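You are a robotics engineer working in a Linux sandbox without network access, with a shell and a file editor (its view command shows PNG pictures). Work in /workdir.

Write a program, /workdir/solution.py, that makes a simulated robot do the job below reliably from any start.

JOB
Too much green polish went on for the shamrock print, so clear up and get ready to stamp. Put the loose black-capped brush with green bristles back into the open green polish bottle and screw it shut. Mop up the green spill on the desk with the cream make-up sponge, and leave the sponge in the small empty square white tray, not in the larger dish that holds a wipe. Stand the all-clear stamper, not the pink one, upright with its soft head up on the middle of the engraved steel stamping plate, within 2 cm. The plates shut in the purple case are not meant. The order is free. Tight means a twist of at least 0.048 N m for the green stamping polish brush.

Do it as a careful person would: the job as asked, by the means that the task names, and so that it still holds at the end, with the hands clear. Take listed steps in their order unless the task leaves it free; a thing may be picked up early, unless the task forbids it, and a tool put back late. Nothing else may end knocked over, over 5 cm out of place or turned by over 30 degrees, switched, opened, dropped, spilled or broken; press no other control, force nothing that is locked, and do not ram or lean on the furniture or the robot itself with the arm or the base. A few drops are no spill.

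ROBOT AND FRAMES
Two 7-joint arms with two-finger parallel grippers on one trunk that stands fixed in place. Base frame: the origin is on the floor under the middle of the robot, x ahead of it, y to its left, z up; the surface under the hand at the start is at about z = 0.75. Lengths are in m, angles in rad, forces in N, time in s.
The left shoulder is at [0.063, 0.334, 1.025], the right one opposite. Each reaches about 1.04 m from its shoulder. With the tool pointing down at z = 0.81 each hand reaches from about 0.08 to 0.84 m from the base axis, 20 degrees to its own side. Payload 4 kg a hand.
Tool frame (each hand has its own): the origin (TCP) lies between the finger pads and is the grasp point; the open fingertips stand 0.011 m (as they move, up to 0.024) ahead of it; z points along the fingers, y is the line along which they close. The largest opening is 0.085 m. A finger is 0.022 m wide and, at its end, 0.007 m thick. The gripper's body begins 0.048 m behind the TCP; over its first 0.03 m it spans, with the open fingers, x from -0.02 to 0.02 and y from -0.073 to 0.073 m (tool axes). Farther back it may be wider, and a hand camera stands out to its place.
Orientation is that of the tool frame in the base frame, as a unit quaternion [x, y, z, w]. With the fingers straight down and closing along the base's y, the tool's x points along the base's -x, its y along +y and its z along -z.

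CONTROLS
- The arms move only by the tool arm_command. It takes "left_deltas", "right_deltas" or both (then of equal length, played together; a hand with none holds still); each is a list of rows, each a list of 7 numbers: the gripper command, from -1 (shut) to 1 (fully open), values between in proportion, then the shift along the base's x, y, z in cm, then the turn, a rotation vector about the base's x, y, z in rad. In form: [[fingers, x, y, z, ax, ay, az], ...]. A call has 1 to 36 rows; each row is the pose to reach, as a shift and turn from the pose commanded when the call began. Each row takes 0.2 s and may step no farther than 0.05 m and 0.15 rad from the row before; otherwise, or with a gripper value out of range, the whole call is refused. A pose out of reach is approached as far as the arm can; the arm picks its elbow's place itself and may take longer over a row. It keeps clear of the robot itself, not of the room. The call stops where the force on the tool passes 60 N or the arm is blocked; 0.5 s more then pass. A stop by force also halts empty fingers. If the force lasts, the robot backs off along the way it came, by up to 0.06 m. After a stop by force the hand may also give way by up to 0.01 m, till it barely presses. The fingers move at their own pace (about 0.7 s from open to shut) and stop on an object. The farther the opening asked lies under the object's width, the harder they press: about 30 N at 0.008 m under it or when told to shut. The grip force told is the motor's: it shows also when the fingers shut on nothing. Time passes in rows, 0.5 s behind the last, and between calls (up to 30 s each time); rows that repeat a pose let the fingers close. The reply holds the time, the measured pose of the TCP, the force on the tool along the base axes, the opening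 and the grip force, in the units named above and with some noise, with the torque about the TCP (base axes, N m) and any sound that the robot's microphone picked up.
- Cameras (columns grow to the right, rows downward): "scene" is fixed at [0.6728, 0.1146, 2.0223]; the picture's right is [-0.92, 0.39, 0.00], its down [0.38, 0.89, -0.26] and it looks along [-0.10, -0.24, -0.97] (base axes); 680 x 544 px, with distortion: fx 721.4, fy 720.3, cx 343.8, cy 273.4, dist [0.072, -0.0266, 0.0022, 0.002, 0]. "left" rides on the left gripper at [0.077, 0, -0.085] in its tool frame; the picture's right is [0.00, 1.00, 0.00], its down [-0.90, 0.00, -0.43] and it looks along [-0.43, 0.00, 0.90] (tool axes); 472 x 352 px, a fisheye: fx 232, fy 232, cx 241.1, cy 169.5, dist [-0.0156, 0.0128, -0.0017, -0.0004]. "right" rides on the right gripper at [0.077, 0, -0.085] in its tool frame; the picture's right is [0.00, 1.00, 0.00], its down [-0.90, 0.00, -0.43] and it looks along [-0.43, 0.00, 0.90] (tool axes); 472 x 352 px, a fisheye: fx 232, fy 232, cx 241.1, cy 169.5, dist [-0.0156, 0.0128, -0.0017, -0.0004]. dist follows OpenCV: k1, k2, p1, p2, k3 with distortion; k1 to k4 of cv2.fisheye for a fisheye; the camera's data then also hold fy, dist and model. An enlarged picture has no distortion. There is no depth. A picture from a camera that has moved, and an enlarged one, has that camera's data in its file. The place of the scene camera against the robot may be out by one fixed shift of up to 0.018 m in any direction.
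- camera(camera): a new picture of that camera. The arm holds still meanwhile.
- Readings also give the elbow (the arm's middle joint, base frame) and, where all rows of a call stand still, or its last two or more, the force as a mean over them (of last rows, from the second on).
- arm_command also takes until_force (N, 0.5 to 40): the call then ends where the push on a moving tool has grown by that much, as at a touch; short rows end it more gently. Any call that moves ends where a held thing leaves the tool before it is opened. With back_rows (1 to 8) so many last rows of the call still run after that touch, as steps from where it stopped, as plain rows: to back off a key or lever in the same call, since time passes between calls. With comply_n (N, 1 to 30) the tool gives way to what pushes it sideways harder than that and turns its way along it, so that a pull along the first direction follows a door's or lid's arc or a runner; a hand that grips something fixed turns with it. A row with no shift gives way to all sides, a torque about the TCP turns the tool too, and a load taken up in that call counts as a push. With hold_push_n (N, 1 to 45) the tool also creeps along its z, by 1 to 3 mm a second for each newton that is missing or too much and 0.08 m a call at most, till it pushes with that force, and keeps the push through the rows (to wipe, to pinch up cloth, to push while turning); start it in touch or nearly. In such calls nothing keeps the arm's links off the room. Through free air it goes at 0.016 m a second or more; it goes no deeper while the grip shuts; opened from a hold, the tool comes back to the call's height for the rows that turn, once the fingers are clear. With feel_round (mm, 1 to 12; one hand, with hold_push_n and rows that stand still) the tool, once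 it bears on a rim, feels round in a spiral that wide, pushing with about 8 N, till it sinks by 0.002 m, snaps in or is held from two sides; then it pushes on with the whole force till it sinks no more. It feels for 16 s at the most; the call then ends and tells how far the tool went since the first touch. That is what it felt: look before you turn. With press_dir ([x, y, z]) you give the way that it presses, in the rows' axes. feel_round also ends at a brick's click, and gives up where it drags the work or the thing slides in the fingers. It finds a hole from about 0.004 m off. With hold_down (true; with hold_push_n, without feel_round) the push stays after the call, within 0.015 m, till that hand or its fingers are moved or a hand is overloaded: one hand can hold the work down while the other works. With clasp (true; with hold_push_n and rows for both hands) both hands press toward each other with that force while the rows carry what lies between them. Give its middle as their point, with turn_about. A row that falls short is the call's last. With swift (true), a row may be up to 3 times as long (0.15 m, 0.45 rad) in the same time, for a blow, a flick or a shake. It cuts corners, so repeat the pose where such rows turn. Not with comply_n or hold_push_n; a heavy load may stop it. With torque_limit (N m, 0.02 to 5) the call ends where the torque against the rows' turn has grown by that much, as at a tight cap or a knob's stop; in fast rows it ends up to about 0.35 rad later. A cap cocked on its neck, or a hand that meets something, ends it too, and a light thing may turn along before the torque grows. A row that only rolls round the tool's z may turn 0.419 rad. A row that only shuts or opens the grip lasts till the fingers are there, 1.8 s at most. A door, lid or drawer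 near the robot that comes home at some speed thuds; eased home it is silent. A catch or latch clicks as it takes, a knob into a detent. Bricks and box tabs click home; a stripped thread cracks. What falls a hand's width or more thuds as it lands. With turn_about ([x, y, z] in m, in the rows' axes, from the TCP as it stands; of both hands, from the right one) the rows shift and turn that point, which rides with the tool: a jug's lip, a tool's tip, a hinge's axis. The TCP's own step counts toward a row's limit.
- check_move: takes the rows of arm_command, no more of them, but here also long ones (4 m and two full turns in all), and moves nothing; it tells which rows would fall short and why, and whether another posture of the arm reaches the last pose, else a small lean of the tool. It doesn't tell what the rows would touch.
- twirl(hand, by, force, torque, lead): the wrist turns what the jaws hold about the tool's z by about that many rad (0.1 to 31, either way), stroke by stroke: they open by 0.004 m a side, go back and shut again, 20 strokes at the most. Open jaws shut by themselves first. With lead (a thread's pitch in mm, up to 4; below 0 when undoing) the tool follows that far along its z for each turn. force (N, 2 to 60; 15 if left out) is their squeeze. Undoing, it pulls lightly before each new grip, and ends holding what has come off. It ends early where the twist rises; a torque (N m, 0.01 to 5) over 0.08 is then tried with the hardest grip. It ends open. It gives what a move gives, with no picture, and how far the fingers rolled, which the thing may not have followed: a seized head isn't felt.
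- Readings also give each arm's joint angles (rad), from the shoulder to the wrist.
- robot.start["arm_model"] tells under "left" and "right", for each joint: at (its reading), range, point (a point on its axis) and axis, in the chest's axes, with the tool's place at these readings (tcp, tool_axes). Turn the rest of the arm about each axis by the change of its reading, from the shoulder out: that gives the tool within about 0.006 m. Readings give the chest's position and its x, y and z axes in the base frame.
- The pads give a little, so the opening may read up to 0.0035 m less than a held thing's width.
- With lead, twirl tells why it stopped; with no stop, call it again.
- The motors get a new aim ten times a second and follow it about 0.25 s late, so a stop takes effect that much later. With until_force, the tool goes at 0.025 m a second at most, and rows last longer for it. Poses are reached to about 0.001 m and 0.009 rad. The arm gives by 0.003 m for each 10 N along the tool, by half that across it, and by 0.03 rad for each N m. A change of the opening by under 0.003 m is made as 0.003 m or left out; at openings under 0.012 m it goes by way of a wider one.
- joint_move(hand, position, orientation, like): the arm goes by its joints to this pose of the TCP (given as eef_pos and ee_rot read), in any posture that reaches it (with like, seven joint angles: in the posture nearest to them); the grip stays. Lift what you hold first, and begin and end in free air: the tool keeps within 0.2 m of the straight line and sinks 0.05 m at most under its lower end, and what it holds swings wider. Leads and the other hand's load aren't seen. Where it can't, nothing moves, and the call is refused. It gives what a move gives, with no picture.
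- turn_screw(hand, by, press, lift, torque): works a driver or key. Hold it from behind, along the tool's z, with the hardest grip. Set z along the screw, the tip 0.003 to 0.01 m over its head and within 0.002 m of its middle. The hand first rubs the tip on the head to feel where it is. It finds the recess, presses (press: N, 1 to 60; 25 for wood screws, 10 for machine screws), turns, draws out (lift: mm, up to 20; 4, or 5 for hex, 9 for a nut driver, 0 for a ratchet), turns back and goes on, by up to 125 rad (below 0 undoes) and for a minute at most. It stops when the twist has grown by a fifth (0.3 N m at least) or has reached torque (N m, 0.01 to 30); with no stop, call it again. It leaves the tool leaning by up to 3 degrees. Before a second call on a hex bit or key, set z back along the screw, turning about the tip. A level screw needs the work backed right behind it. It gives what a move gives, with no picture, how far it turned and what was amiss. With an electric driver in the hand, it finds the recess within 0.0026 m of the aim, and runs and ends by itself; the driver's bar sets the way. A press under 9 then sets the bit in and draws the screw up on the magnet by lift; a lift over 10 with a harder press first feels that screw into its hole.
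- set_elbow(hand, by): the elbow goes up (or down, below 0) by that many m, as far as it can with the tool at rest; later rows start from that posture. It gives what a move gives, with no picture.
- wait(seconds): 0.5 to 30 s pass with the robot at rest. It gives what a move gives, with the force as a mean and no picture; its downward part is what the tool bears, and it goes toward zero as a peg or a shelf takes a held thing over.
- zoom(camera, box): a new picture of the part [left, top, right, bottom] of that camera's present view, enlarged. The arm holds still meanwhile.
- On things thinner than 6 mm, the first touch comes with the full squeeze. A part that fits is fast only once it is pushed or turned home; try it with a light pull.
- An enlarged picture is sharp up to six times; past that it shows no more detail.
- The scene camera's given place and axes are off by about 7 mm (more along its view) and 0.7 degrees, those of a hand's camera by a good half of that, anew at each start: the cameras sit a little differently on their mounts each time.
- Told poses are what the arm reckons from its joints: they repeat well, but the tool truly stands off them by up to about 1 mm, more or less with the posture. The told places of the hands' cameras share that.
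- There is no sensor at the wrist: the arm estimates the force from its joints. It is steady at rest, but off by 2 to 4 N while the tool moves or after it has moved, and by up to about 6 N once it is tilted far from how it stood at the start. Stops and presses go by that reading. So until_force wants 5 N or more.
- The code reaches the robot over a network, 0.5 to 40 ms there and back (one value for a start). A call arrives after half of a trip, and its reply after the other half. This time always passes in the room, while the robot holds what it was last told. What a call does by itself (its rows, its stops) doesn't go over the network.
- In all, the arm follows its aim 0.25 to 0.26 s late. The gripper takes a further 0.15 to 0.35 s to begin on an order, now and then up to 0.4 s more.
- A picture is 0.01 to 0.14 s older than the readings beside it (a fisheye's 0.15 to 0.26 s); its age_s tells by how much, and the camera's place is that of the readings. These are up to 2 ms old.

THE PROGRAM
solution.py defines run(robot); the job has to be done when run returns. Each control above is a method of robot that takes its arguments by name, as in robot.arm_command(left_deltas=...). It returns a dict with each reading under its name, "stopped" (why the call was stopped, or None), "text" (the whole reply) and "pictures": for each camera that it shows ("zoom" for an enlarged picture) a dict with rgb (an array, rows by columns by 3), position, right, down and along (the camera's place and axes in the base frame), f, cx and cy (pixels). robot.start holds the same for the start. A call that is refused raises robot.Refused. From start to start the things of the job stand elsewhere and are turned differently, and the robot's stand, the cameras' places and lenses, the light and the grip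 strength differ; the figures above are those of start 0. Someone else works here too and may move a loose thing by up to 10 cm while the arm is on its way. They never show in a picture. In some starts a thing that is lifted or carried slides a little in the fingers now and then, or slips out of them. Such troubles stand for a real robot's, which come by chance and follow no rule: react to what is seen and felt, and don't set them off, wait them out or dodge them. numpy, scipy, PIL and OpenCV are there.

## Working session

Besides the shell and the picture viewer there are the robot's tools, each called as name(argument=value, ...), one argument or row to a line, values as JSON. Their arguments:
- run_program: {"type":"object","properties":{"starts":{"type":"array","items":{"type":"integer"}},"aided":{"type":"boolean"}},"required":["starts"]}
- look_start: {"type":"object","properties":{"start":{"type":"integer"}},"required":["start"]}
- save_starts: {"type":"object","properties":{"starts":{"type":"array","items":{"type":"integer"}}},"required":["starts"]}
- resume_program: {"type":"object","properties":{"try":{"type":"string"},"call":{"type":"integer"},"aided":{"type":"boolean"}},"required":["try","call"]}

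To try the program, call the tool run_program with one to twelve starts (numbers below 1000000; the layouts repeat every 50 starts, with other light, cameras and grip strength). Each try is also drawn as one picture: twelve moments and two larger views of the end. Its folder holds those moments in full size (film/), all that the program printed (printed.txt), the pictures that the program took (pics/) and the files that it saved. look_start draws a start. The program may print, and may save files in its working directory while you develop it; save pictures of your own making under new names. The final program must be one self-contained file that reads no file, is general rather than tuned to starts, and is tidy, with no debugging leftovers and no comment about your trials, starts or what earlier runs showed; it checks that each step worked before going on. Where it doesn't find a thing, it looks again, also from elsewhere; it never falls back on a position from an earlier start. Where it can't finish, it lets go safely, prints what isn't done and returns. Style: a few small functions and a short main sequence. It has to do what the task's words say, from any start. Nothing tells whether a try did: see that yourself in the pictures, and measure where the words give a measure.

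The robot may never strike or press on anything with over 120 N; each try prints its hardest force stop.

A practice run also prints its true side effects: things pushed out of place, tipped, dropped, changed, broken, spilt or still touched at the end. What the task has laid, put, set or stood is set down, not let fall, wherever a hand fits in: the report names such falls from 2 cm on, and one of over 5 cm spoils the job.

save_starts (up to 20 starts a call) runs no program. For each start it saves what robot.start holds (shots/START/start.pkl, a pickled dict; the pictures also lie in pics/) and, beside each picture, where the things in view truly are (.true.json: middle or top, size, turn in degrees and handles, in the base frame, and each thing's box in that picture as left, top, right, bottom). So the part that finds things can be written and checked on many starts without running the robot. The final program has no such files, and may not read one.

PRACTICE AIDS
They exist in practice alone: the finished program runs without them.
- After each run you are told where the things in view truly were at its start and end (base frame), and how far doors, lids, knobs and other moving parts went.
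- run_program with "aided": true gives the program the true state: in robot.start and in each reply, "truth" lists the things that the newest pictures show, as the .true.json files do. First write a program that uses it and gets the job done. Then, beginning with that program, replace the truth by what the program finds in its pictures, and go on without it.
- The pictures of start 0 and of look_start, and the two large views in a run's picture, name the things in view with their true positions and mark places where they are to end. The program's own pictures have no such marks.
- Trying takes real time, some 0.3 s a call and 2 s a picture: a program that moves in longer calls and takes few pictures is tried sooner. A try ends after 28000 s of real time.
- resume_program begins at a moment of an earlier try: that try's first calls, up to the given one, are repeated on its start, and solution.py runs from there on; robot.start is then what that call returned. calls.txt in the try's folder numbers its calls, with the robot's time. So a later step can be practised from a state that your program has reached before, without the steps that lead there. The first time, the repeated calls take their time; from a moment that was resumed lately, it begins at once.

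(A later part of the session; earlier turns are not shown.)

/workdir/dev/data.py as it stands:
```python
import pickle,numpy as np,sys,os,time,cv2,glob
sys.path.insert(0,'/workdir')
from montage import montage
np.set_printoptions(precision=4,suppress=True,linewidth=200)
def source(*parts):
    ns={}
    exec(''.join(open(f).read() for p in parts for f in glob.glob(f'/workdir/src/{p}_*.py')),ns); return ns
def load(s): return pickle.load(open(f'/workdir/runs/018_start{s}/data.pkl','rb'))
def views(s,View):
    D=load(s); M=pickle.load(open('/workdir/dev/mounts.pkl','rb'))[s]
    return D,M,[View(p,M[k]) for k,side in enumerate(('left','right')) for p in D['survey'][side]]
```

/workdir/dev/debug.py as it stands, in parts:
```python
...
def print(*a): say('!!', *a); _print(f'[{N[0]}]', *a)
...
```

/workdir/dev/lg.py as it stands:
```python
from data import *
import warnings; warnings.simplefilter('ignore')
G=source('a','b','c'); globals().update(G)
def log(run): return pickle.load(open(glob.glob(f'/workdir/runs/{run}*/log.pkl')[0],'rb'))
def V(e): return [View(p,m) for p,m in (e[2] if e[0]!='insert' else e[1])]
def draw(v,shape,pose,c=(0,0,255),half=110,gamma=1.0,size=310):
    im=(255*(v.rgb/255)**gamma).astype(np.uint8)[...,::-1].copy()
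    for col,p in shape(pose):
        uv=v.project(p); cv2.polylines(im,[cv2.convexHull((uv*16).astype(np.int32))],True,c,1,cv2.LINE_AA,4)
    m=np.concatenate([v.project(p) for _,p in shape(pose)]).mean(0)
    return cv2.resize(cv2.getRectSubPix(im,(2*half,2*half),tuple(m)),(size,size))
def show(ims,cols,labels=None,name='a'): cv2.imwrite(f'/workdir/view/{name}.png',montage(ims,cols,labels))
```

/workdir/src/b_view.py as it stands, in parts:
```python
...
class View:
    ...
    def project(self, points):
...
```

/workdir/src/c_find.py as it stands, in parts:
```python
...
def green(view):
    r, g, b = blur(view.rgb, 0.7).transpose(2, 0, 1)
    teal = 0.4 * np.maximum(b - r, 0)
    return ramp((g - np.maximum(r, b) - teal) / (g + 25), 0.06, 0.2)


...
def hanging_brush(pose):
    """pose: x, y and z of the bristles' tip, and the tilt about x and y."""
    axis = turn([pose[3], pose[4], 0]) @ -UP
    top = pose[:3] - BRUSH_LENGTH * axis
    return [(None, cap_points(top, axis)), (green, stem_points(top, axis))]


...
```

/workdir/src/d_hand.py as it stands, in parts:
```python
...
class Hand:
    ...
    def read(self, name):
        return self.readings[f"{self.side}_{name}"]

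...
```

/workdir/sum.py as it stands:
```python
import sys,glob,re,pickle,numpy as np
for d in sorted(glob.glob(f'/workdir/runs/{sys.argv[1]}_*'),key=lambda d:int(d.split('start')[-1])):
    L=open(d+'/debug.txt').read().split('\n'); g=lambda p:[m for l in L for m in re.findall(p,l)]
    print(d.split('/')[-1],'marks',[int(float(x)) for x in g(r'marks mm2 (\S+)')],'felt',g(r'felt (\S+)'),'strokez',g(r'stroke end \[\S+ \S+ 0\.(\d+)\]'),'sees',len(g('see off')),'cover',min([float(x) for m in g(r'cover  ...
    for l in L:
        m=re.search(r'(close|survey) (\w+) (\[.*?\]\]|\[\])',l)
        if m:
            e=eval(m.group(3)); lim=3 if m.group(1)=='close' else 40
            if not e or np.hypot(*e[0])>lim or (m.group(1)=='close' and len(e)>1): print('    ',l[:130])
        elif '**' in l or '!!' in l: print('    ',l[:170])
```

run_program(
  starts=[37,28,9,10,11,12,13,14],
  aided=true,
)

```text
start 37: the program ran to its end; ended at 695 s after 357 calls; force stops 0; side effects: none; picture: runs/035_start37/film.png
truly, at the start (base frame, m): stamping polish bottle middle [0.608, -0.132, 0.768], turned 88.0 degrees; make-up sponge middle [0.41, 0.09, 0.761]; bead tray middle [0.293, -0.398, 0.755], turned -95.0 degrees; nail stamper middle [0.712, -0.305, 0.777], turned -70.0 degrees; spring stamping plate middle [0.668, -0.167, 0.753], turned -128.0 degrees; thirty second key middle [0.585, -0.635, 0.829], slid to -0.0 (shut 0.0, open 0.002); emery board middle [0.588, -0.56, 0.752], turned 0.0 degrees; small glass cup middle [0.72, -0.425, 0.765], turned -90.0 degrees; nail curing lamp middle [0.61, -0.68, 0.789], turned -90.0 degrees; sixty second key middle [0.585, -0.725, 0.829], slid to -0.0 (shut 0.0, open 0.002); wipe dish middle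 [0.64, 0.135, 0.754], turned -86.0 degrees; lint-free wipe middle [0.645, 0.132, 0.755], its own corners [[0.609, 0.161, 0.755], [0.619, 0.102, 0.755], [0.68, 0.104, 0.755], [0.67, 0.163, 0.755]], 100% lying open; clean-up brush middle [0.765, -0.459, 0.754], turned -86.0 degrees; green stamping polish brush middle [0.661, -0.175, 0.762], turned 116.0 degrees; polish mixer switch middle [0.814, -0.476, 0.794], slid to 0.0 (shut 0.0, open 0.009); flowered table mat middle [0.655, -0.15, 0.751], turned -90.0 degrees
truly, at the end (base frame, m): stamping polish bottle middle [0.613, -0.135, 0.768], turned -133.0 degrees; make-up sponge middle [0.293, -0.399, 0.765]; bead tray middle [0.293, -0.398, 0.755], turned -95.0 degrees; nail stamper middle [0.668, -0.166, 0.779], turned -69.0 degrees; spring stamping plate middle [0.668, -0.166, 0.753], turned -128.0 degrees; thirty second key middle [0.585, -0.635, 0.829], slid to -0.0 (shut 0.0, open 0.002); emery board middle [0.588, -0.56, 0.752], turned 0.0 degrees; plate case lid middle [0.65, 0.47, 0.782], turned to -0.0 degrees (shut 0.0, open 110.0); love stamping plate middle [0.648, 0.468, 0.758], turned -89.0 degrees; plate case middle [0.648, 0.47, 0.765], turned -90.0 degrees; winter stamping plate middle [0.65, 0.47, 0.755], turned -90.0 degrees; small hand towel middle [0.613, 0.288, 0.753], its own corners [[0.513, 0.391, 0.753], [0.507, 0.194, 0.753], [0.706, 0.188, 0.753], [0.712, 0.385, 0.753]], 100% lying open; sixty second key middle [0.585, -0.725, 0.829], slid to -0.0 (shut 0.0, open 0.002); purple stand practice nail middle [0.37, -0.77, 0.766], turned -90.0 degrees; nail curing lamp middle [0.61, -0.68, 0.789], turned -90.0 degrees
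truly, parts that move: thirty second key slides from 0 (shut) to 2 (open) mm: -0 at the start, -0 to -0 on the way, -0 at the end; sixty second key slides from 0 (shut) to 2 (open) mm: -0 at the start, -0 to -0 on the way, -0 at the end; polish mixer switch slides from 0 (shut) to 9 (open) mm: 0 at the start, 0 to 0 on the way, 0 at the end; plate case lid turns from 0 (shut) to 110 (open) degrees: -0 at the start, -0 to -0 on the way, -0 at the end; remover pump lid turns from 0 (shut) to 150 (open) degrees: 0.1 at the start, 0.1 to 0.1 on the way, 0.1 at the end; polish mixer cup slides from 0 (shut) to 3 (open) mm: -0 at the start, -0 to -0 on the way, -0 at the end
[109] mop_spill: the held thing slipped out of the fingers

start 28: the program ran to its end; ended at 673 s after 352 calls; force stops 0; side effects: none; picture: runs/035_start28/film.png
truly, at the start (base frame, m): stamping polish bottle middle [0.865, -0.109, 0.768], turned -128.0 degrees; make-up sponge middle [0.51, 0.19, 0.761]; bead tray middle [0.449, -0.232, 0.755], turned -124.0 degrees; nail stamper middle [0.655, -0.12, 0.777], turned -36.0 degrees; spring stamping plate middle [0.768, -0.067, 0.753], turned -128.0 degrees; thirty second key middle [0.685, -0.535, 0.829], slid to -0.0 (shut 0.0, open 0.002); green stamping polish brush middle [0.761, -0.075, 0.762], turned 116.0 degrees; emery board middle [0.688, -0.46, 0.752], turned 0.0 degrees; flowered table mat middle [0.755, -0.05, 0.751], turned -90.0 degrees; wipe dish middle [0.74, 0.235, 0.754], turned -86.0 degrees; lint-free wipe middle [0.745, 0.232, 0.755], its own corners [[0.709, 0.261, 0.755], [0.719, 0.202, 0.755], [0.78, 0.204, 0.755], [0.77, 0.263, 0.755]], 100% lying open
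truly, at the end (base frame, m): stamping polish bottle middle [0.867, -0.118, 0.768], turned 9.0 degrees; make-up sponge middle [0.45, -0.232, 0.765]; bead tray middle [0.449, -0.232, 0.755], turned -124.0 degrees; nail stamper middle [0.768, -0.068, 0.779], turned -36.0 degrees; spring stamping plate middle [0.767, -0.068, 0.753], turned -128.0 degrees; purple stand practice nail middle [0.47, -0.67, 0.766], turned -90.0 degrees; thirty second key middle [0.685, -0.535, 0.829], slid to -0.0 (shut 0.0, open 0.002); gold stand practice nail middle [0.55, -0.67, 0.766], turned -90.0 degrees; blue stand practice nail middle [0.47, -0.73, 0.766], turned -90.0 degrees; sixty second key middle [0.685, -0.625, 0.829], slid to -0.0 (shut 0.0, open 0.002)
truly, parts that move: thirty second key slides from 0 (shut) to 2 (open) mm: -0 at the start, -0 to -0 on the way, -0 at the end; sixty second key slides from 0 (shut) to 2 (open) mm: -0 at the start, -0 to -0 on the way, -0 at the end; remover pump lid turns from 0 (shut) to 150 (open) degrees: 0.1 at the start, 0.1 to 0.1 on the way, 0.1 at the end; polish mixer switch slides from 0 (shut) to 9 (open) mm: 0 at the start, 0 to 0 on the way, 0 at the end; polish mixer cup slides from 0 (shut) to 3 (open) mm: -0 at the start, -0 to -0 on the way, -0 at the end

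start 9: the program ran to its end; ended at 625 s after 326 calls; force stops 0; side effects: none; picture: runs/035_start9/film.png
truly, at the start (base frame, m): stamping polish bottle middle [0.576, -0.049, 0.768], turned 72.0 degrees; make-up sponge middle [0.46, 0.19, 0.761]; bead tray middle [0.516, -0.279, 0.755], turned -9.0 degrees; nail stamper middle [0.726, -0.163, 0.777], turned 99.0 degrees; spring stamping plate middle [0.718, -0.067, 0.753], turned -128.0 degrees; thirty second key middle [0.635, -0.535, 0.829], slid to -0.0 (shut 0.0, open 0.002); emery board middle [0.638, -0.46, 0.752], turned 0.0 degrees; wipe dish middle [0.69, 0.235, 0.754], turned -86.0 degrees; lint-free wipe middle [0.695, 0.232, 0.755], its own corners [[0.659, 0.261, 0.755], [0.669, 0.202, 0.755], [0.73, 0.204, 0.755], [0.72, 0.263, 0.755]], 100% lying open; small glass cup middle [0.77, -0.325, 0.765], turned -90.0 degrees; remover pump lid middle [0.807, 0.24, 0.849], turned to 0.1 degrees (shut 0.0, open 150.0); nail curing lamp middle [0.66, -0.58, 0.789], turned -90.0 degrees; scraper card middle [0.755, 0.098, 0.752], turned -12.0 degrees; sixty second key middle [0.635, -0.625, 0.829], slid to -0.0 (shut 0.0, open 0.002); clean-up brush middle [0.816, -0.359, 0.754], turned -86.0 degrees; remover pump bottle middle [0.811, 0.24, 0.8], turned -90.0 degrees
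truly, at the end (base frame, m): stamping polish bottle middle [0.582, -0.053, 0.768], turned -153.0 degrees; make-up sponge middle [0.519, -0.286, 0.765]; bead tray middle [0.516, -0.282, 0.755], turned -10.0 degrees; nail stamper middle [0.719, -0.068, 0.779], turned 99.0 degrees; spring stamping plate middle [0.718, -0.066, 0.753], turned -128.0 degrees; purple stand practice nail middle [0.42, -0.67, 0.766], turned -90.0 degrees; thirty second key middle [0.635, -0.535, 0.829], slid to -0.0 (shut 0.0, open 0.002); gold stand practice nail middle [0.5, -0.67, 0.766], turned -90.0 degrees; sixty second key middle [0.635, -0.625, 0.829], slid to -0.0 (shut 0.0, open 0.002); blue stand practice nail middle [0.42, -0.73, 0.766], turned -90.0 degrees; emery board middle [0.638, -0.46, 0.752], turned 0.0 degrees; nail curing lamp middle [0.66, -0.58, 0.789], turned -90.0 degrees; small hand towel middle [0.662, 0.388, 0.753], its own corners [[0.563, 0.492, 0.753], [0.557, 0.294, 0.753], [0.756, 0.288, 0.753], [0.762, 0.485, 0.753]], 100% lying open; silver stand practice nail middle [0.5, -0.73, 0.766], turned -90.0 degrees
truly, parts that move: thirty second key slides from 0 (shut) to 2 (open) mm: -0 at the start, -0 to -0 on the way, -0 at the end; remover pump lid turns from 0 (shut) to 150 (open) degrees: 0.1 at the start, 0.1 to 0.1 on the way, 0.1 at the end; sixty second key slides from 0 (shut) to 2 (open) mm: -0 at the start, -0 to -0 on the way, -0 at the end; polish mixer cup slides from 0 (shut) to 3 (open) mm: -0 at the start, -0 to -0 on the way, -0 at the end; polish mixer switch slides from 0 (shut) to 9 (open) mm: 0 at the start, 0 to 0 on the way, 0 at the end

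start 10: the program ran to its end; ended at 613 s after 325 calls; force stops 0; side effects: none; picture: runs/035_start10/film.png
truly, at the start (base frame, m): stamping polish bottle middle [0.643, -0.002, 0.768], turned 99.0 degrees; make-up sponge middle [0.46, 0.19, 0.761]; bead tray middle [0.355, -0.276, 0.755], turned -157.0 degrees; nail stamper middle [0.782, -0.189, 0.777], turned -120.0 degrees; spring stamping plate middle [0.718, -0.067, 0.753], turned -128.0 degrees; lint-free wipe middle [0.695, 0.232, 0.755], its own corners [[0.659, 0.261, 0.755], [0.669, 0.202, 0.755], [0.73, 0.204, 0.755], [0.72, 0.263, 0.755]], 100% lying open; wipe dish middle [0.69, 0.235, 0.754], turned -86.0 degrees; remover pump lid middle [0.807, 0.24, 0.849], turned to 0.1 degrees (shut 0.0, open 150.0); scraper card middle [0.755, 0.098, 0.752], turned -12.0 degrees; flowered table mat middle [0.705, -0.05, 0.751], turned -90.0 degrees; green stamping polish brush middle [0.711, -0.075, 0.762], turned 116.0 degrees; remover pump bottle middle [0.811, 0.24, 0.8], turned -90.0 degrees; thirty second key middle [0.635, -0.535, 0.829], slid to -0.0 (shut 0.0, open 0.002); small hand towel middle [0.663, 0.388, 0.753], its own corners [[0.563, 0.491, 0.753], [0.557, 0.294, 0.753], [0.756, 0.288, 0.753], [0.762, 0.485, 0.753]], 100% lying open; emery board middle [0.638, -0.46, 0.752], turned 0.0 degrees; small glass cup middle [0.77, -0.325, 0.765], turned -90.0 degrees
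truly, at the end (base frame, m): stamping polish bottle middle [0.653, 0.002, 0.768], turned -124.0 degrees; make-up sponge middle [0.354, -0.276, 0.765]; bead tray middle [0.355, -0.276, 0.755], turned -157.0 degrees; nail stamper middle [0.716, -0.067, 0.779], turned -120.0 degrees; spring stamping plate middle [0.718, -0.067, 0.753], turned -128.0 degrees; purple stand practice nail middle [0.42, -0.67, 0.766], turned -90.0 degrees; thirty second key middle [0.635, -0.535, 0.829], slid to -0.0 (shut 0.0, open 0.002); gold stand practice nail middle [0.5, -0.67, 0.766], turned -90.0 degrees; sixty second key middle [0.635, -0.625, 0.829], slid to -0.0 (shut 0.0, open 0.002); blue stand practice nail middle [0.42, -0.73, 0.766], turned -90.0 degrees; emery board middle [0.638, -0.46, 0.752], turned 0.0 degrees; nail curing lamp middle [0.66, -0.58, 0.789], turned -90.0 degrees; small hand towel middle [0.663, 0.388, 0.753], its own corners [[0.563, 0.491, 0.753], [0.557, 0.294, 0.753], [0.756, 0.288, 0.753], [0.762, 0.485, 0.753]], 100% lying open; silver stand practice nail middle [0.5, -0.73, 0.766], turned -90.0 degrees
truly, parts that move: remover pump lid turns from 0 (shut) to 150 (open) degrees: 0.1 at the start, 0.1 to 0.1 on the way, 0.1 at the end; thirty second key slides from 0 (shut) to 2 (open) mm: -0 at the start, -0 to -0 on the way, -0 at the end; sixty second key slides from 0 (shut) to 2 (open) mm: -0 at the start, -0 to -0 on the way, -0 at the end; polish mixer cup slides from 0 (shut) to 3 (open) mm: -0 at the start, -0 to -0 on the way, -0 at the end; polish mixer switch slides from 0 (shut) to 9 (open) mm: 0 at the start, 0 to 0 on the way, 0 at the end; plate case lid turns from 0 (shut) to 110 (open) degrees: -0 at the start, -0 to -0 on the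 way, -0 at the end

start 11: the program ran to its end; ended at 650 s after 328 calls; force stops 0; side effects: none; picture: runs/035_start11/film.png
truly, at the start (base frame, m): stamping polish bottle middle [0.628, 0.004, 0.768], turned 143.0 degrees; make-up sponge middle [0.41, 0.14, 0.761]; bead tray middle [0.329, -0.234, 0.755], turned -65.0 degrees; nail stamper middle [0.778, -0.216, 0.777], turned 159.0 degrees; spring stamping plate middle [0.668, -0.117, 0.753], turned -128.0 degrees; wipe dish middle [0.64, 0.185, 0.754], turned -86.0 degrees; lint-free wipe middle [0.645, 0.182, 0.755], its own corners [[0.609, 0.211, 0.755], [0.619, 0.152, 0.755], [0.68, 0.154, 0.755], [0.67, 0.213, 0.755]], 100% lying open; remover pump lid middle [0.757, 0.19, 0.849], turned to 0.1 degrees (shut 0.0, open 150.0); small hand towel middle [0.613, 0.338, 0.753], its own corners [[0.513, 0.441, 0.753], [0.507, 0.244, 0.753], [0.706, 0.238, 0.753], [0.712, 0.435, 0.753]], 100% lying open; green stamping polish brush middle [0.661, -0.125, 0.762], turned 115.0 degrees; scraper card middle [0.705, 0.048, 0.752], turned -12.0 degrees; flowered table mat middle [0.655, -0.1, 0.751], turned -90.0 degrees; remover pump bottle middle [0.761, 0.19, 0.8], turned -90.0 degrees; small glass cup middle [0.72, -0.375, 0.765], turned -90.0 degrees; thirty second key middle [0.585, -0.585, 0.829], slid to -0.0 (shut 0.0, open 0.002); emery board middle [0.588, -0.51, 0.752], turned 0.0 degrees
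truly, at the end (base frame, m): stamping polish bottle middle [0.636, 0.003, 0.768], turned -82.0 degrees; make-up sponge middle [0.33, -0.235, 0.765]; bead tray middle [0.329, -0.234, 0.755], turned -65.0 degrees; nail stamper middle [0.668, -0.117, 0.779], turned 160.0 degrees; spring stamping plate middle [0.667, -0.116, 0.753], turned -128.0 degrees; thirty second key middle [0.585, -0.585, 0.829], slid to -0.0 (shut 0.0, open 0.002); emery board middle [0.588, -0.51, 0.752], turned 0.0 degrees; sixty second key middle [0.585, -0.675, 0.829], slid to -0.0 (shut 0.0, open 0.002); purple stand practice nail middle [0.37, -0.72, 0.766], turned -90.0 degrees; small hand towel middle [0.613, 0.338, 0.753], its own corners [[0.513, 0.441, 0.753], [0.507, 0.244, 0.753], [0.706, 0.238, 0.753], [0.712, 0.435, 0.753]], 100% lying open; plate case lid middle [0.65, 0.52, 0.782], turned to -0.0 degrees (shut 0.0, open 110.0); nail curing lamp middle [0.61, -0.63, 0.789], turned -90.0 degrees; gold stand practice nail middle [0.45, -0.72, 0.766], turned -90.0 degrees; love stamping plate middle [0.648, 0.518, 0.758], turned -89.0 degrees; plate case middle [0.648, 0.52, 0.765], turned -90.0 degrees; blue stand practice nail middle [0.37, -0.78, 0.766], turned -90.0 degrees
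truly, parts that move: remover pump lid turns from 0 (shut) to 150 (open) degrees: 0.1 at the start, 0.1 to 0.1 on the way, 0.1 at the end; thirty second key slides from 0 (shut) to 2 (open) mm: -0 at the start, -0 to -0 on the way, -0 at the end; plate case lid turns from 0 (shut) to 110 (open) degrees: -0 at the start, -0 to -0 on the way, -0 at the end; sixty second key slides from 0 (shut) to 2 (open) mm: -0 at the start, -0 to -0 on the way, -0 at the end; polish mixer switch slides from 0 (shut) to 9 (open) mm: 0 at the start, 0 to 0 on the way, 0 at the end; polish mixer cup slides from 0 (shut) to 3 (open) mm: -0 at the start, -0 to -0 on the way, -0 at the end

start 12: the program ran to its end; ended at 664 s after 359 calls; force stops 0; side effects: none; picture: runs/035_start12/film.png
truly, at the start (base frame, m): stamping polish bottle middle [0.543, -0.201, 0.768], turned -59.0 degrees; make-up sponge middle [0.41, 0.14, 0.761]; bead tray middle [0.351, -0.207, 0.755], turned -62.0 degrees; nail stamper middle [0.631, 0.013, 0.777], turned 126.0 degrees; spring stamping plate middle [0.668, -0.117, 0.753], turned -128.0 degrees; wipe dish middle [0.64, 0.185, 0.754], turned -86.0 degrees; lint-free wipe middle [0.645, 0.182, 0.755], its own corners [[0.609, 0.211, 0.755], [0.619, 0.152, 0.755], [0.68, 0.154, 0.755], [0.67, 0.213, 0.755]], 100% lying open; remover pump lid middle [0.757, 0.19, 0.849], turned to 0.1 degrees (shut 0.0, open 150.0); thirty second key middle [0.585, -0.585, 0.829], slid to -0.0 (shut 0.0, open 0.002); green stamping polish brush middle [0.661, -0.125, 0.762], turned 116.0 degrees; emery board middle [0.588, -0.51, 0.752], turned 0.0 degrees; small glass cup middle [0.72, -0.375, 0.765], turned -90.0 degrees; flowered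 table mat middle [0.655, -0.1, 0.751], turned -90.0 degrees; scraper card middle [0.705, 0.048, 0.752], turned -12.0 degrees; small hand towel middle [0.613, 0.338, 0.753], its own corners [[0.513, 0.441, 0.753], [0.507, 0.244, 0.753], [0.706, 0.238, 0.753], [0.712, 0.435, 0.753]], 100% lying open; remover pump bottle middle [0.761, 0.19, 0.8], turned -90.0 degrees
truly, at the end (base frame, m): stamping polish bottle middle [0.549, -0.202, 0.768], turned 63.0 degrees; make-up sponge middle [0.35, -0.207, 0.765]; bead tray middle [0.351, -0.207, 0.755], turned -62.0 degrees; nail stamper middle [0.666, -0.116, 0.779], turned 126.0 degrees; spring stamping plate middle [0.666, -0.115, 0.753], turned -128.0 degrees; thirty second key middle [0.585, -0.585, 0.829], slid to -0.0 (shut 0.0, open 0.002); emery board middle [0.588, -0.51, 0.752], turned 0.0 degrees; sixty second key middle [0.585, -0.675, 0.829], slid to -0.0 (shut 0.0, open 0.002); purple stand practice nail middle [0.37, -0.72, 0.766], turned -90.0 degrees; green stamping polish brush middle [0.549, -0.202, 0.78], turned 162.0 degrees; small hand towel middle [0.613, 0.338, 0.753], its own corners [[0.513, 0.441, 0.753], [0.507, 0.244, 0.753], [0.706, 0.238, 0.753], [0.712, 0.435, 0.753]], 100% lying open; plate case lid middle [0.65, 0.52, 0.782], turned to -0.0 degrees (shut 0.0, open 110.0); nail curing lamp middle [0.61, -0.63, 0.789], turned -90.0 degrees; gold stand practice nail middle [0.45, -0.72, 0.766], turned -90.0 degrees; love stamping plate middle [0.648, 0.518, 0.758], turned -89.0 degrees; plate case middle [0.648, 0.52, 0.765], turned -90.0 degrees
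truly, parts that move: remover pump lid turns from 0 (shut) to 150 (open) degrees: 0.1 at the start, 0.1 to 0.1 on the way, 0.1 at the end; thirty second key slides from 0 (shut) to 2 (open) mm: -0 at the start, -0 to -0 on the way, -0 at the end; plate case lid turns from 0 (shut) to 110 (open) degrees: -0 at the start, -0 to -0 on the way, -0 at the end; sixty second key slides from 0 (shut) to 2 (open) mm: -0 at the start, -0 to -0 on the way, -0 at the end; polish mixer cup slides from 0 (shut) to 3 (open) mm: -0 at the start, -0 to -0 on the way, -0 at the end; polish mixer switch slides from 0 (shut) to 9 (open) mm: 0 at the start, 0 to 0 on the way, 0 at the end
[187] close_bottle: the held thing slipped out of the fingers

start 13: the program ran to its end; ended at 720 s after 384 calls; force stops 0; side effects: none; picture: runs/035_start13/film.png
truly, at the start (base frame, m): stamping polish bottle middle [0.676, 0.037, 0.768], turned 115.0 degrees; make-up sponge middle [0.46, 0.14, 0.761]; bead tray middle [0.519, -0.202, 0.755], turned 108.0 degrees; nail stamper middle [0.747, -0.271, 0.777], turned 127.0 degrees; spring stamping plate middle [0.718, -0.117, 0.753], turned -128.0 degrees; thirty second key middle [0.635, -0.585, 0.829], slid to -0.0 (shut 0.0, open 0.002); emery board middle [0.638, -0.51, 0.752], turned 0.0 degrees; small glass cup middle [0.77, -0.375, 0.765], turned -90.0 degrees; nail curing lamp middle [0.66, -0.63, 0.789], turned -90.0 degrees; sixty second key middle [0.635, -0.675, 0.829], slid to -0.0 (shut 0.0, open 0.002); clean-up brush middle [0.815, -0.409, 0.754], turned -86.0 degrees; polish mixer switch middle [0.864, -0.426, 0.794], slid to 0.0 (shut 0.0, open 0.009); green stamping polish brush middle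 [0.711, -0.125, 0.762], turned 116.0 degrees; flowered table mat middle [0.705, -0.1, 0.751], turned -90.0 degrees; wipe dish middle [0.69, 0.185, 0.754], turned -86.0 degrees; lint-free wipe middle [0.695, 0.182, 0.755], its own corners [[0.659, 0.211, 0.755], [0.669, 0.152, 0.755], [0.73, 0.154, 0.755], [0.72, 0.213, 0.755]], 100% lying open
truly, at the end (base frame, m): stamping polish bottle middle [0.675, 0.033, 0.768], turned -107.0 degrees; make-up sponge middle [0.52, -0.204, 0.765]; bead tray middle [0.519, -0.202, 0.755], turned 108.0 degrees; nail stamper middle [0.717, -0.119, 0.779], turned 128.0 degrees; spring stamping plate middle [0.717, -0.117, 0.753], turned -128.0 degrees; thirty second key middle [0.635, -0.585, 0.829], slid to -0.0 (shut 0.0, open 0.002); purple stand practice nail middle [0.42, -0.72, 0.766], turned -90.0 degrees; emery board middle [0.638, -0.51, 0.752], turned 0.0 degrees; gold stand practice nail middle [0.5, -0.72, 0.766], turned -90.0 degrees; sixty second key middle [0.635, -0.675, 0.829], slid to -0.0 (shut 0.0, open 0.002); small hand towel middle [0.663, 0.338, 0.753], its own corners [[0.563, 0.441, 0.753], [0.557, 0.244, 0.753], [0.756, 0.238, 0.753], [0.762, 0.435, 0.753]], 100% lying open
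truly, parts that move: thirty second key slides from 0 (shut) to 2 (open) mm: -0 at the start, -0 to -0 on the way, -0 at the end; sixty second key slides from 0 (shut) to 2 (open) mm: -0 at the start, -0 to -0 on the way, -0 at the end; polish mixer switch slides from 0 (shut) to 9 (open) mm: 0 at the start, 0 to 0 on the way, 0 at the end; polish mixer cup slides from 0 (shut) to 3 (open) mm: -0 at the start, -0 to -0 on the way, -0 at the end; remover pump lid turns from 0 (shut) to 150 (open) degrees: 0.1 at the start, 0.1 to 0.1 on the way, 0.1 at the end

start 14: the program ran to its end; ended at 685 s after 337 calls; force stops 0; side effects: none; picture: runs/035_start14/film.png
truly, at the start (base frame, m): stamping polish bottle middle [0.634, -0.122, 0.768], turned -124.0 degrees; make-up sponge middle [0.46, 0.14, 0.761]; bead tray middle [0.516, -0.362, 0.755], turned 41.0 degrees; nail stamper middle [0.637, -0.281, 0.777], turned -179.0 degrees; spring stamping plate middle [0.718, -0.117, 0.753], turned -128.0 degrees; thirty second key middle [0.635, -0.585, 0.829], slid to -0.0 (shut 0.0, open 0.002); emery board middle [0.638, -0.51, 0.752], turned 0.0 degrees; lint-free wipe middle [0.695, 0.182, 0.755], its own corners [[0.659, 0.211, 0.755], [0.669, 0.152, 0.755], [0.73, 0.154, 0.755], [0.72, 0.213, 0.755]], 100% lying open; wipe dish middle [0.69, 0.185, 0.754], turned -86.0 degrees; small glass cup middle [0.77, -0.375, 0.765], turned -90.0 degrees; remover pump lid middle [0.807, 0.19, 0.849], turned to 0.1 degrees (shut 0.0, open 150.0); nail curing lamp middle [0.66, -0.63, 0.789], turned -90.0 degrees; scraper card middle [0.755, 0.048, 0.752], turned -12.0 degrees; sixty second key middle [0.635, -0.675, 0.829], slid to -0.0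 (shut 0.0, open 0.002); clean-up brush middle [0.815, -0.409, 0.754], turned -86.0 degrees; remover pump bottle middle [0.811, 0.19, 0.8], turned -90.0 degrees
truly, at the end (base frame, m): stamping polish bottle middle [0.64, -0.126, 0.768], turned 10.0 degrees; make-up sponge middle [0.516, -0.362, 0.765]; bead tray middle [0.516, -0.362, 0.755], turned 41.0 degrees; nail stamper middle [0.719, -0.117, 0.779], turned -179.0 degrees; spring stamping plate middle [0.718, -0.116, 0.753], turned -128.0 degrees; thirty second key middle [0.635, -0.585, 0.829], slid to -0.0 (shut 0.0, open 0.002); purple stand practice nail middle [0.42, -0.72, 0.766], turned -90.0 degrees; emery board middle [0.638, -0.51, 0.752], turned 0.0 degrees; gold stand practice nail middle [0.5, -0.72, 0.766], turned -90.0 degrees; sixty second key middle [0.635, -0.675, 0.829], slid to -0.0 (shut 0.0, open 0.002)
truly, parts that move: thirty second key slides from 0 (shut) to 2 (open) mm: -0 at the start, -0 to -0 on the way, -0 at the end; remover pump lid turns from 0 (shut) to 150 (open) degrees: 0.1 at the start, 0.1 to 0.1 on the way, 0.1 at the end; sixty second key slides from 0 (shut) to 2 (open) mm: -0 at the start, -0 to -0 on the way, -0 at the end; polish mixer switch slides from 0 (shut) to 9 (open) mm: 0 at the start, 0 to 0 on the way, 0 at the end; polish mixer cup slides from 0 (shut) to 3 (open) mm: -0 at the start, -0 to -0 on the way, -0 at the end
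```

```bash
cd /workdir; python sum.py 035 | cut -c1-210 | awk '/^035/{n=0} n++<10'; grep -E "lower short|take (bo|st)" runs/035_start28/debug.txt | cut -c1-130; grep -E "marks|sponge|tray" runs/035_start9/debug.txt | cut -c1-130
```

```text
035_start9 marks [1688, 142, 0, 0] felt ['55.0', '53.3', '51.6', '51.4'] strokez ['8072', '8106', '8087', '8113'] sees 2 cover 0.8 takes sp0 br0 br55 bo0 bo0 bo0 st0 grip ['32.5']
     [100] close sponge [[4.2, -2.2]]  0.6s
     [104] close sponge [[3.8, -1.8]]  0.8s
     [157] close sponge [[-1.1, -3.8]]  0.5s
     [285] close stamper [[-0.5, -3.1]]  0.1s
     [308] close tray [[-0.8, -3.2]]  2.8s
     [312] close sponge [[-0.5, -3.7]]  0.4s
     [316] close bottle [[0.5, -3.1]] (53.7, [0.756, 0.804], 327.0) 1.3s
035_start10 marks [1650, 272, 0, 0] felt ['55.5', '53.9', '51.9', '51.7'] strokez ['8106', '8094', '8114'] sees 2 cover 0.77 takes sp0 br0 br55 bo0 bo0 bo0 st5 grip ['33.9']
035_start11 marks [1667, 169, 0, 0] felt ['55.2', '53.5', '51.8', '51.5'] strokez ['8083', '8079', '8107', '8108', '8114'] sees 2 cover 0.77 takes sp0 br0 br55 bo0 bo0 bo0 st5 grip ['42.9']
035_start12 marks [1667, 207, 43, 0, 0] felt ['55.4', '53.7', '52.3', '52.0'] strokez ['8107', '8107', '8104'] sees 2 cover 0.71 takes sp0 br0 br0 br55 bo0 bo0 bo0 st0 grip ['25.8']
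     [95] survey sponge [[-176.8, -516.6], [0.2, -2.0], [580.2, 130.2]]  5.1s
     [100] close sponge []  0.1s
     [187] ** arm_command stopped in row 9 (right hand): the held thing left the tool; the commanded pose is now the measured one [] [0.6432, -0.0939, 0.7931]
     [187] !! close_bottle: the held thing slipped out of the fingers
035_start13 marks [1693, 176, 208, 28, 0, 0] felt ['55.0', '53.5', '51.6', '51.6'] strokez ['8082', '8074', '8104', '8089', '8099'] sees 6 cover 0.71 takes sp0 br0 br55 bo0 bo0 bo0 bo0 bo0 st0 grip ['27.0']
035_start14 marks [1744, 216, 13, 0, 0] felt ['55.7', '53.8', '51.9', '51.8'] strokez ['8086', '8085', '8087', '8107', '8098', '8117'] sees 2 cover 0.64 takes sp0 br0 br55 bo0 bo0 bo0 st0 grip ['40.7']
     [100] close sponge [[2.9, -2.0]]  0.7s
035_start28 marks [1747, 150, 0, 0] felt ['54.5', '52.8', '51.1', '50.9'] strokez ['8064', '8103', '81', '8106'] sees 2 cover 0.74 takes sp0 br10 br55 bo25 bo0 bo0 bo0 bo25 st10 grip ['29.5']
     [199] ** TRUTH bottle moved [0.866, -0.109, 0.768] -> [0.867, -0.117, 0.768] tilt 0
035_start37 marks [1658, 285, 14, 0, 0] felt ['55.3', '53.9', '52.1', '51.8'] strokez ['8079', '8104', '8102', '809'] sees 3 cover 0.74 takes sp0 sp0 br0 br55 bo0 bo0 bo0 st0 grip ['22.4']
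     [109] ** arm_command stopped in row 2 (right hand): the held thing left the tool; the commanded pose is now the measured one [] [0.4107, 0.0891, 0.7829]
     [109] !! mop_spill: the held thing slipped out of the fingers
[174] lower short by -0.4 [-0.1  0.3] [-1.8, 1.8, 2.0] [ 0.3  1.3 -0.4  0.5  0.3  1.5 -1. ]
[198] lower short by 6.7 [1.  1.1] [-0.7, 1.4, 5.0] [-0.1  1.2 -0.5  1.   0.   0.5 -2.5]
[215] take bottle [ 0.8623 -0.1198  0.782 ] heading 15 lean 25 0.0259 29.3 [ 0.1  1.3 -0.6  0.6  0.7  0.9 -0.2]
[219] lower short by 0.5 [ 0.4 -0.3] [-0.8, 2.4, 2.9] [ 0.   1.  -0.4  1.5  0.9  0.5 -0.7]
[236] take bottle [ 0.7179 -0.1484  0.813 ] heading 146 lean 0 0.0165 29.8 [ 0.   1.3 -0.9  0.7  0.8  1.4  2. ]
[255] take bottle [ 0.722 -0.148  0.813] heading 146 lean 0 0.0159 29.4 [ 0.1  1.2 -0.8  0.7  0.7  1.4  2. ]
[273] take bottle [ 0.7226 -0.1468  0.813 ] heading 146 lean 0 0.0165 30.4 [ 0.1  1.2 -0.7  0.7  0.6  1.4  2.1]
[293] take bottle [ 0.719  -0.1484  0.782 ] heading 15 lean 25 0.0267 30.0 [ 0.2  0.9 -0.   1.4  0.1  0.4 -0.1]
[296] lower short by 0.5 [1.1 0. ] [0.8, 3.0, 2.2] [ 0.2  1.2 -0.1  0.6  0.1  0.8 -0. ]
[316] take stamper [ 0.652  -0.1228  0.784 ] heading 21 lean 10 0.0321 29.9 [ 0.3  0.9 -0.1  1.4  0.1  0.7 -0.1]
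[319] lower short by 0.8 [0.4 0.2] [-1.2, 2.2, 3.1] [ 0.3  1.2 -0.1  0.6  0.1  1.1 -0. ]
[86] survey tray [[1.2, -2.2], [415.2, 123.8], [250.8, 56.6]]  11.8s
[91] close tray [[-0.3, -2.2]]  3.5s
[95] close tray [[-0.3, -2.2]]  3.7s
[95] survey sponge [[5.0, -4.9], [541.8, -22.3], [444.5, -14.2]]  5.2s
[100] close sponge [[4.2, -2.2]]  0.6s
[104] close sponge [[3.8, -1.8]]  0.8s
[109] take sponge [0.4638 0.1882 0.782 ] heading 113 lean 0 0.0213 2.3 [ 0.6  1.2 -0.8  0.9  0.8  1.3  0.7]
[112] marks mm2 1688.75
[126] marks mm2 142.5
[140] marks mm2 0.0
[142] marks mm2 0.0
[153] close tray [[-0.8, -2.7]]  3.4s
[157] close sponge [[-1.1, -3.8]]  0.5s
[308] close tray [[-0.8, -3.2]]  2.8s
[312] close sponge [[-0.5, -3.7]]  0.4s
```

View /workdir/runs/035_start9/film.png

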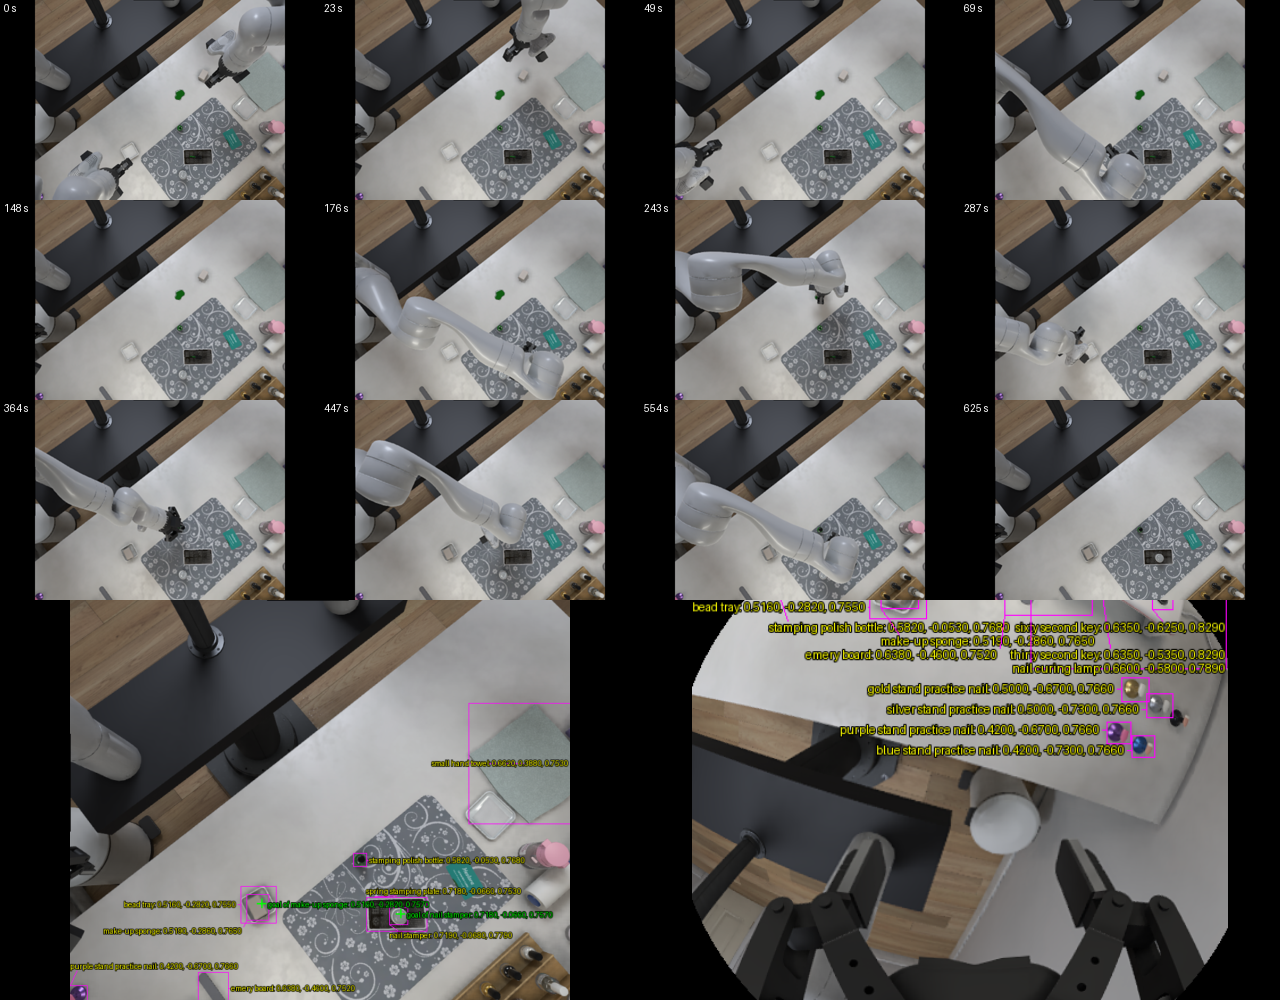

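```bash
cd /workdir; grep -E "see off|lower short|stroke" runs/035_start13/debug.txt | cut -c1-230 | head -12; python - <<'E'
import glob,re,numpy as np
for d in sorted(glob.glob('runs/029_*')+glob.glob('runs/033_*')+glob.glob('runs/035_*')):
    t=open(d+'/debug.txt').read()
    e=np.array([eval(m) for m in re.findall(r'close (?:plate|stamper|bottle|brush|tray) \[(\[.*?\])',t)]); e=e[np.hypot(*e.T)<8]
    print(d[5:],e.mean(0).round(1),re.findall(r'mounts (.*)',t)[0])
E
```

```text
[186] lower short by 0.0 [0.3 0. ] [-1.3, 3.1, 0.2] [ 0.2  1.1 -0.5  0.9  0.5  1.2 -0.7]
[205] see off [-1.4 -3.6 28.5] axis [-0.1077 -0.1478 -0.9831] mouth [0.6759 0.0376 0.786 ] cover [0.86, 0.71] [0.676, 0.037, 0.768] [0.676, 0.036, 0.837] 0
[208] see off [ 1.1  0.4 10.6] axis [-0.0171 -0.0228 -0.9996] mouth [0.6754 0.0372 0.786 ] cover [0.85, 0.75] [0.676, 0.037, 0.768] [0.676, 0.037, 0.819] 7
[210] lower short by 28.1 [0.8 0.7] [-0.1, 2.0, -0.6] [ 0.2  0.9 -0.3  1.7 -0.3 -0.1 -2.6]
[213] see off [0.5 0.6 9.2] axis [-0.0088 -0.0352 -0.9993] mouth [0.6752 0.0369 0.786 ] cover [0.85, 0.74] [0.676, 0.037, 0.768] [0.676, 0.037, 0.818] 8
[215] lower short by 28.5 [0.9 1.1] [-1.1, 3.3, -0.4] [ 0.2  0.9 -0.4  1.7 -0.3 -0.1 -2.5]
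[218] see off [1.  0.5 9.5] axis [-0.0126 -0.0307 -0.9994] mouth [0.6749 0.0365 0.786 ] cover [0.85, 0.74] [0.675, 0.036, 0.768] [0.676, 0.037, 0.818] 7
[220] lower short by 28.6 [1.1 0.8] [-2.6, 2.9, 1.8] [ 0.2  0.9 -0.3  1.7 -0.3 -0.1 -2.5]
[223] see off [1.9 1.1 9.2] axis [-0.0091 -0.0245 -0.9997] mouth [0.674  0.0362 0.786 ] cover [0.85, 0.75] [0.674, 0.036, 0.768] [0.676, 0.037, 0.818] 7
[226] see off [-0.2 -0.5 10. ] axis [-0.0146 -0.0304 -0.9994] mouth [0.674  0.0364 0.786 ] cover [0.85, 0.74] [0.674, 0.036, 0.768] [0.674, 0.036, 0.818] 7
[228] lower short by 3.7 [0.7 0.6] [0.6, 1.9, 5.6] [ 0.2  0.9 -0.4  1.7 -0.3 -0.1 -2.5]
[229] stroke end [0.6592, 0.0214, 0.8082] [-0.9, 3.9, 5.3] 27.1
029_start0 [0.5 0.6] [[-1.0, 3.1, -5.3, -7.7, 10.5, 7.7], [-0.8, 0.2, 4.1, -8.0, 5.1, 2.3]] 9.1s
029_start2 [ 1.  -0.2] [[-1.3, -9.8, 1.0, -25.7, -6.3, 9.3], [1.3, -1.3, 1.5, -10.8, -3.1, 1.4]] 9.3s
029_start23 [-1.2 -0.6] [[0.3, -4.0, -1.6, -16.4, 1.9, 8.7], [-0.8, 2.4, 10.4, -5.7, -4.0, -3.5]] 9.4s
029_start28 [ 0.4 -0.8] [[2.2, -0.1, 0.0, -8.4, 1.5, 7.6], [-5.2, 0.3, -9.0, -1.8, -4.1, 2.5]] 8.9s
029_start37 [-0.2  0. ] [[0.2, 1.2, -6.7, -9.2, 3.2, 7.2], [-0.5, 2.7, -1.5, -0.3, 3.7, -2.3]] 8.4s
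029_start6 [-0.4 -1.3] [[1.2, -4.6, -10.5, -17.9, -3.7, 3.9], [-1.7, 1.9, 6.4, 10.1, -8.2, -12.1]] 10.0s
029_start8 [-0.4 -0.8] [[-1.9, 2.1, -5.8, 7.6, 0.2, 6.6], [5.5, -0.8, -1.8, -12.8, 6.5, 2.7]] 9.3s
033_start15 [-1.3 -0.5] [[1.6, 0.3, -8.1, -9.8, -3.0, -0.7], [-3.5, -4.4, 9.4, 0.8, -2.8, 1.2]] 12.5s
033_start28 [ 0.1 -0.2] [[1.2, 0.7, -0.0, -6.1, 5.7, 3.9], [-6.0, 1.2, -9.1, 2.4, -1.5, -0.5]] 12.6s
033_start37 [ 0.5 -0.1] [[1.5, 1.3, -8.2, -9.7, -1.4, 2.7], [0.4, 1.3, -2.1, -4.0, 0.2, -2.3]] 13.1s
033_start4 [0.4 0. ] [[0.4, -1.1, 3.3, -8.8, 5.7, 4.5], [-2.2, 2.6, -6.1, -5.4, -1.1, -4.4]] 12.1s
033_start6 [-0.5 -0.6] [[1.3, -3.9, -9.8, -13.4, -2.6, 3.2], [-2.9, 1.9, 6.0, 9.9, -4.0, -10.5]] 12.7s
033_start7 [0.1 0.4] [[1.7, -1.4, 2.3, -12.4, -3.8, -6.2], [3.2, -4.0, -2.9, -6.5, 0.9, -9.7]] 12.7s
035_start10 [-0.2  0.1] [[-1.4, 4.0, -5.7, 7.6, 1.9, -9.3], [2.8, -4.1, 1.7, 2.7, 2.8, 1.4]] 11.0s
035_start11 [-0.3 -0.3] [[-0.4, -0.3, -6.4, -10.5, -1.9, 7.8], [4.4, 0.0, 4.8, 7.0, -2.4, -4.9]] 11.0s
035_start12 [ 0.1 -0. ] [[1.3, -2.0, -7.8, -15.0, 4.2, 8.1], [-0.7, 3.5, -3.8, -12.1, -3.4, -6.8]] 12.2s
035_start13 [-0.5 -1.5] [[-0.8, -2.3, -8.1, -18.1, 7.4, 5.7], [-2.5, 1.4, 3.3, -5.2, -0.9, 6.0]] 10.5s
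035_start14 [-0.7 -1.8] [[3.7, 0.1, 0.6, -13.8, -4.6, 0.8], [1.9, 2.7, -3.8, 11.8, 2.7, -1.2]] 11.9s
035_start28 [-0.2 -1.3] [[2.5, -0.5, -0.1, -9.9, 0.6, 4.3], [-6.2, 1.8, -8.9, 3.5, 1.9, 2.0]] 11.4s
035_start37 [-0.3 -0.5] [[0.7, -1.7, -7.9, -19.0, 2.5, 4.2], [0.6, 3.6, -0.4, 4.8, -1.2, -1.6]] 11.2s
035_start9 [ 0.  -2.5] [[-5.1, 3.7, 0.6, -9.2, -0.9, -1.2], [-0.6, 0.7, -1.7, 9.6, -5.9, -3.8]] 11.7s
```

```bash
cd /workdir/dev; cat > t38.py <<'E'
from lg import *
ims=[]
for e in [e for e in log('035_start13') if e[0]=='insert'][:2]:
    for v in V(e):
        ims.append(draw(v,hanging_brush,e[2][1][0],half=120,size=400)); 
    for v in V(e):
        m=np.concatenate([v.project(p) for _,p in hanging_brush(e[2][1][0])]).mean(0)
        ims.append(cv2.resize(cv2.getRectSubPix(cv2.cvtColor((green(v)*255).astype(np.uint8),cv2.COLOR_GRAY2BGR),(240,240),tuple(m)),(400,400)))
show([cv2.resize(i,(300,300)) for i in ims],4)
E
python t38.py
```

```text
(no output)
```

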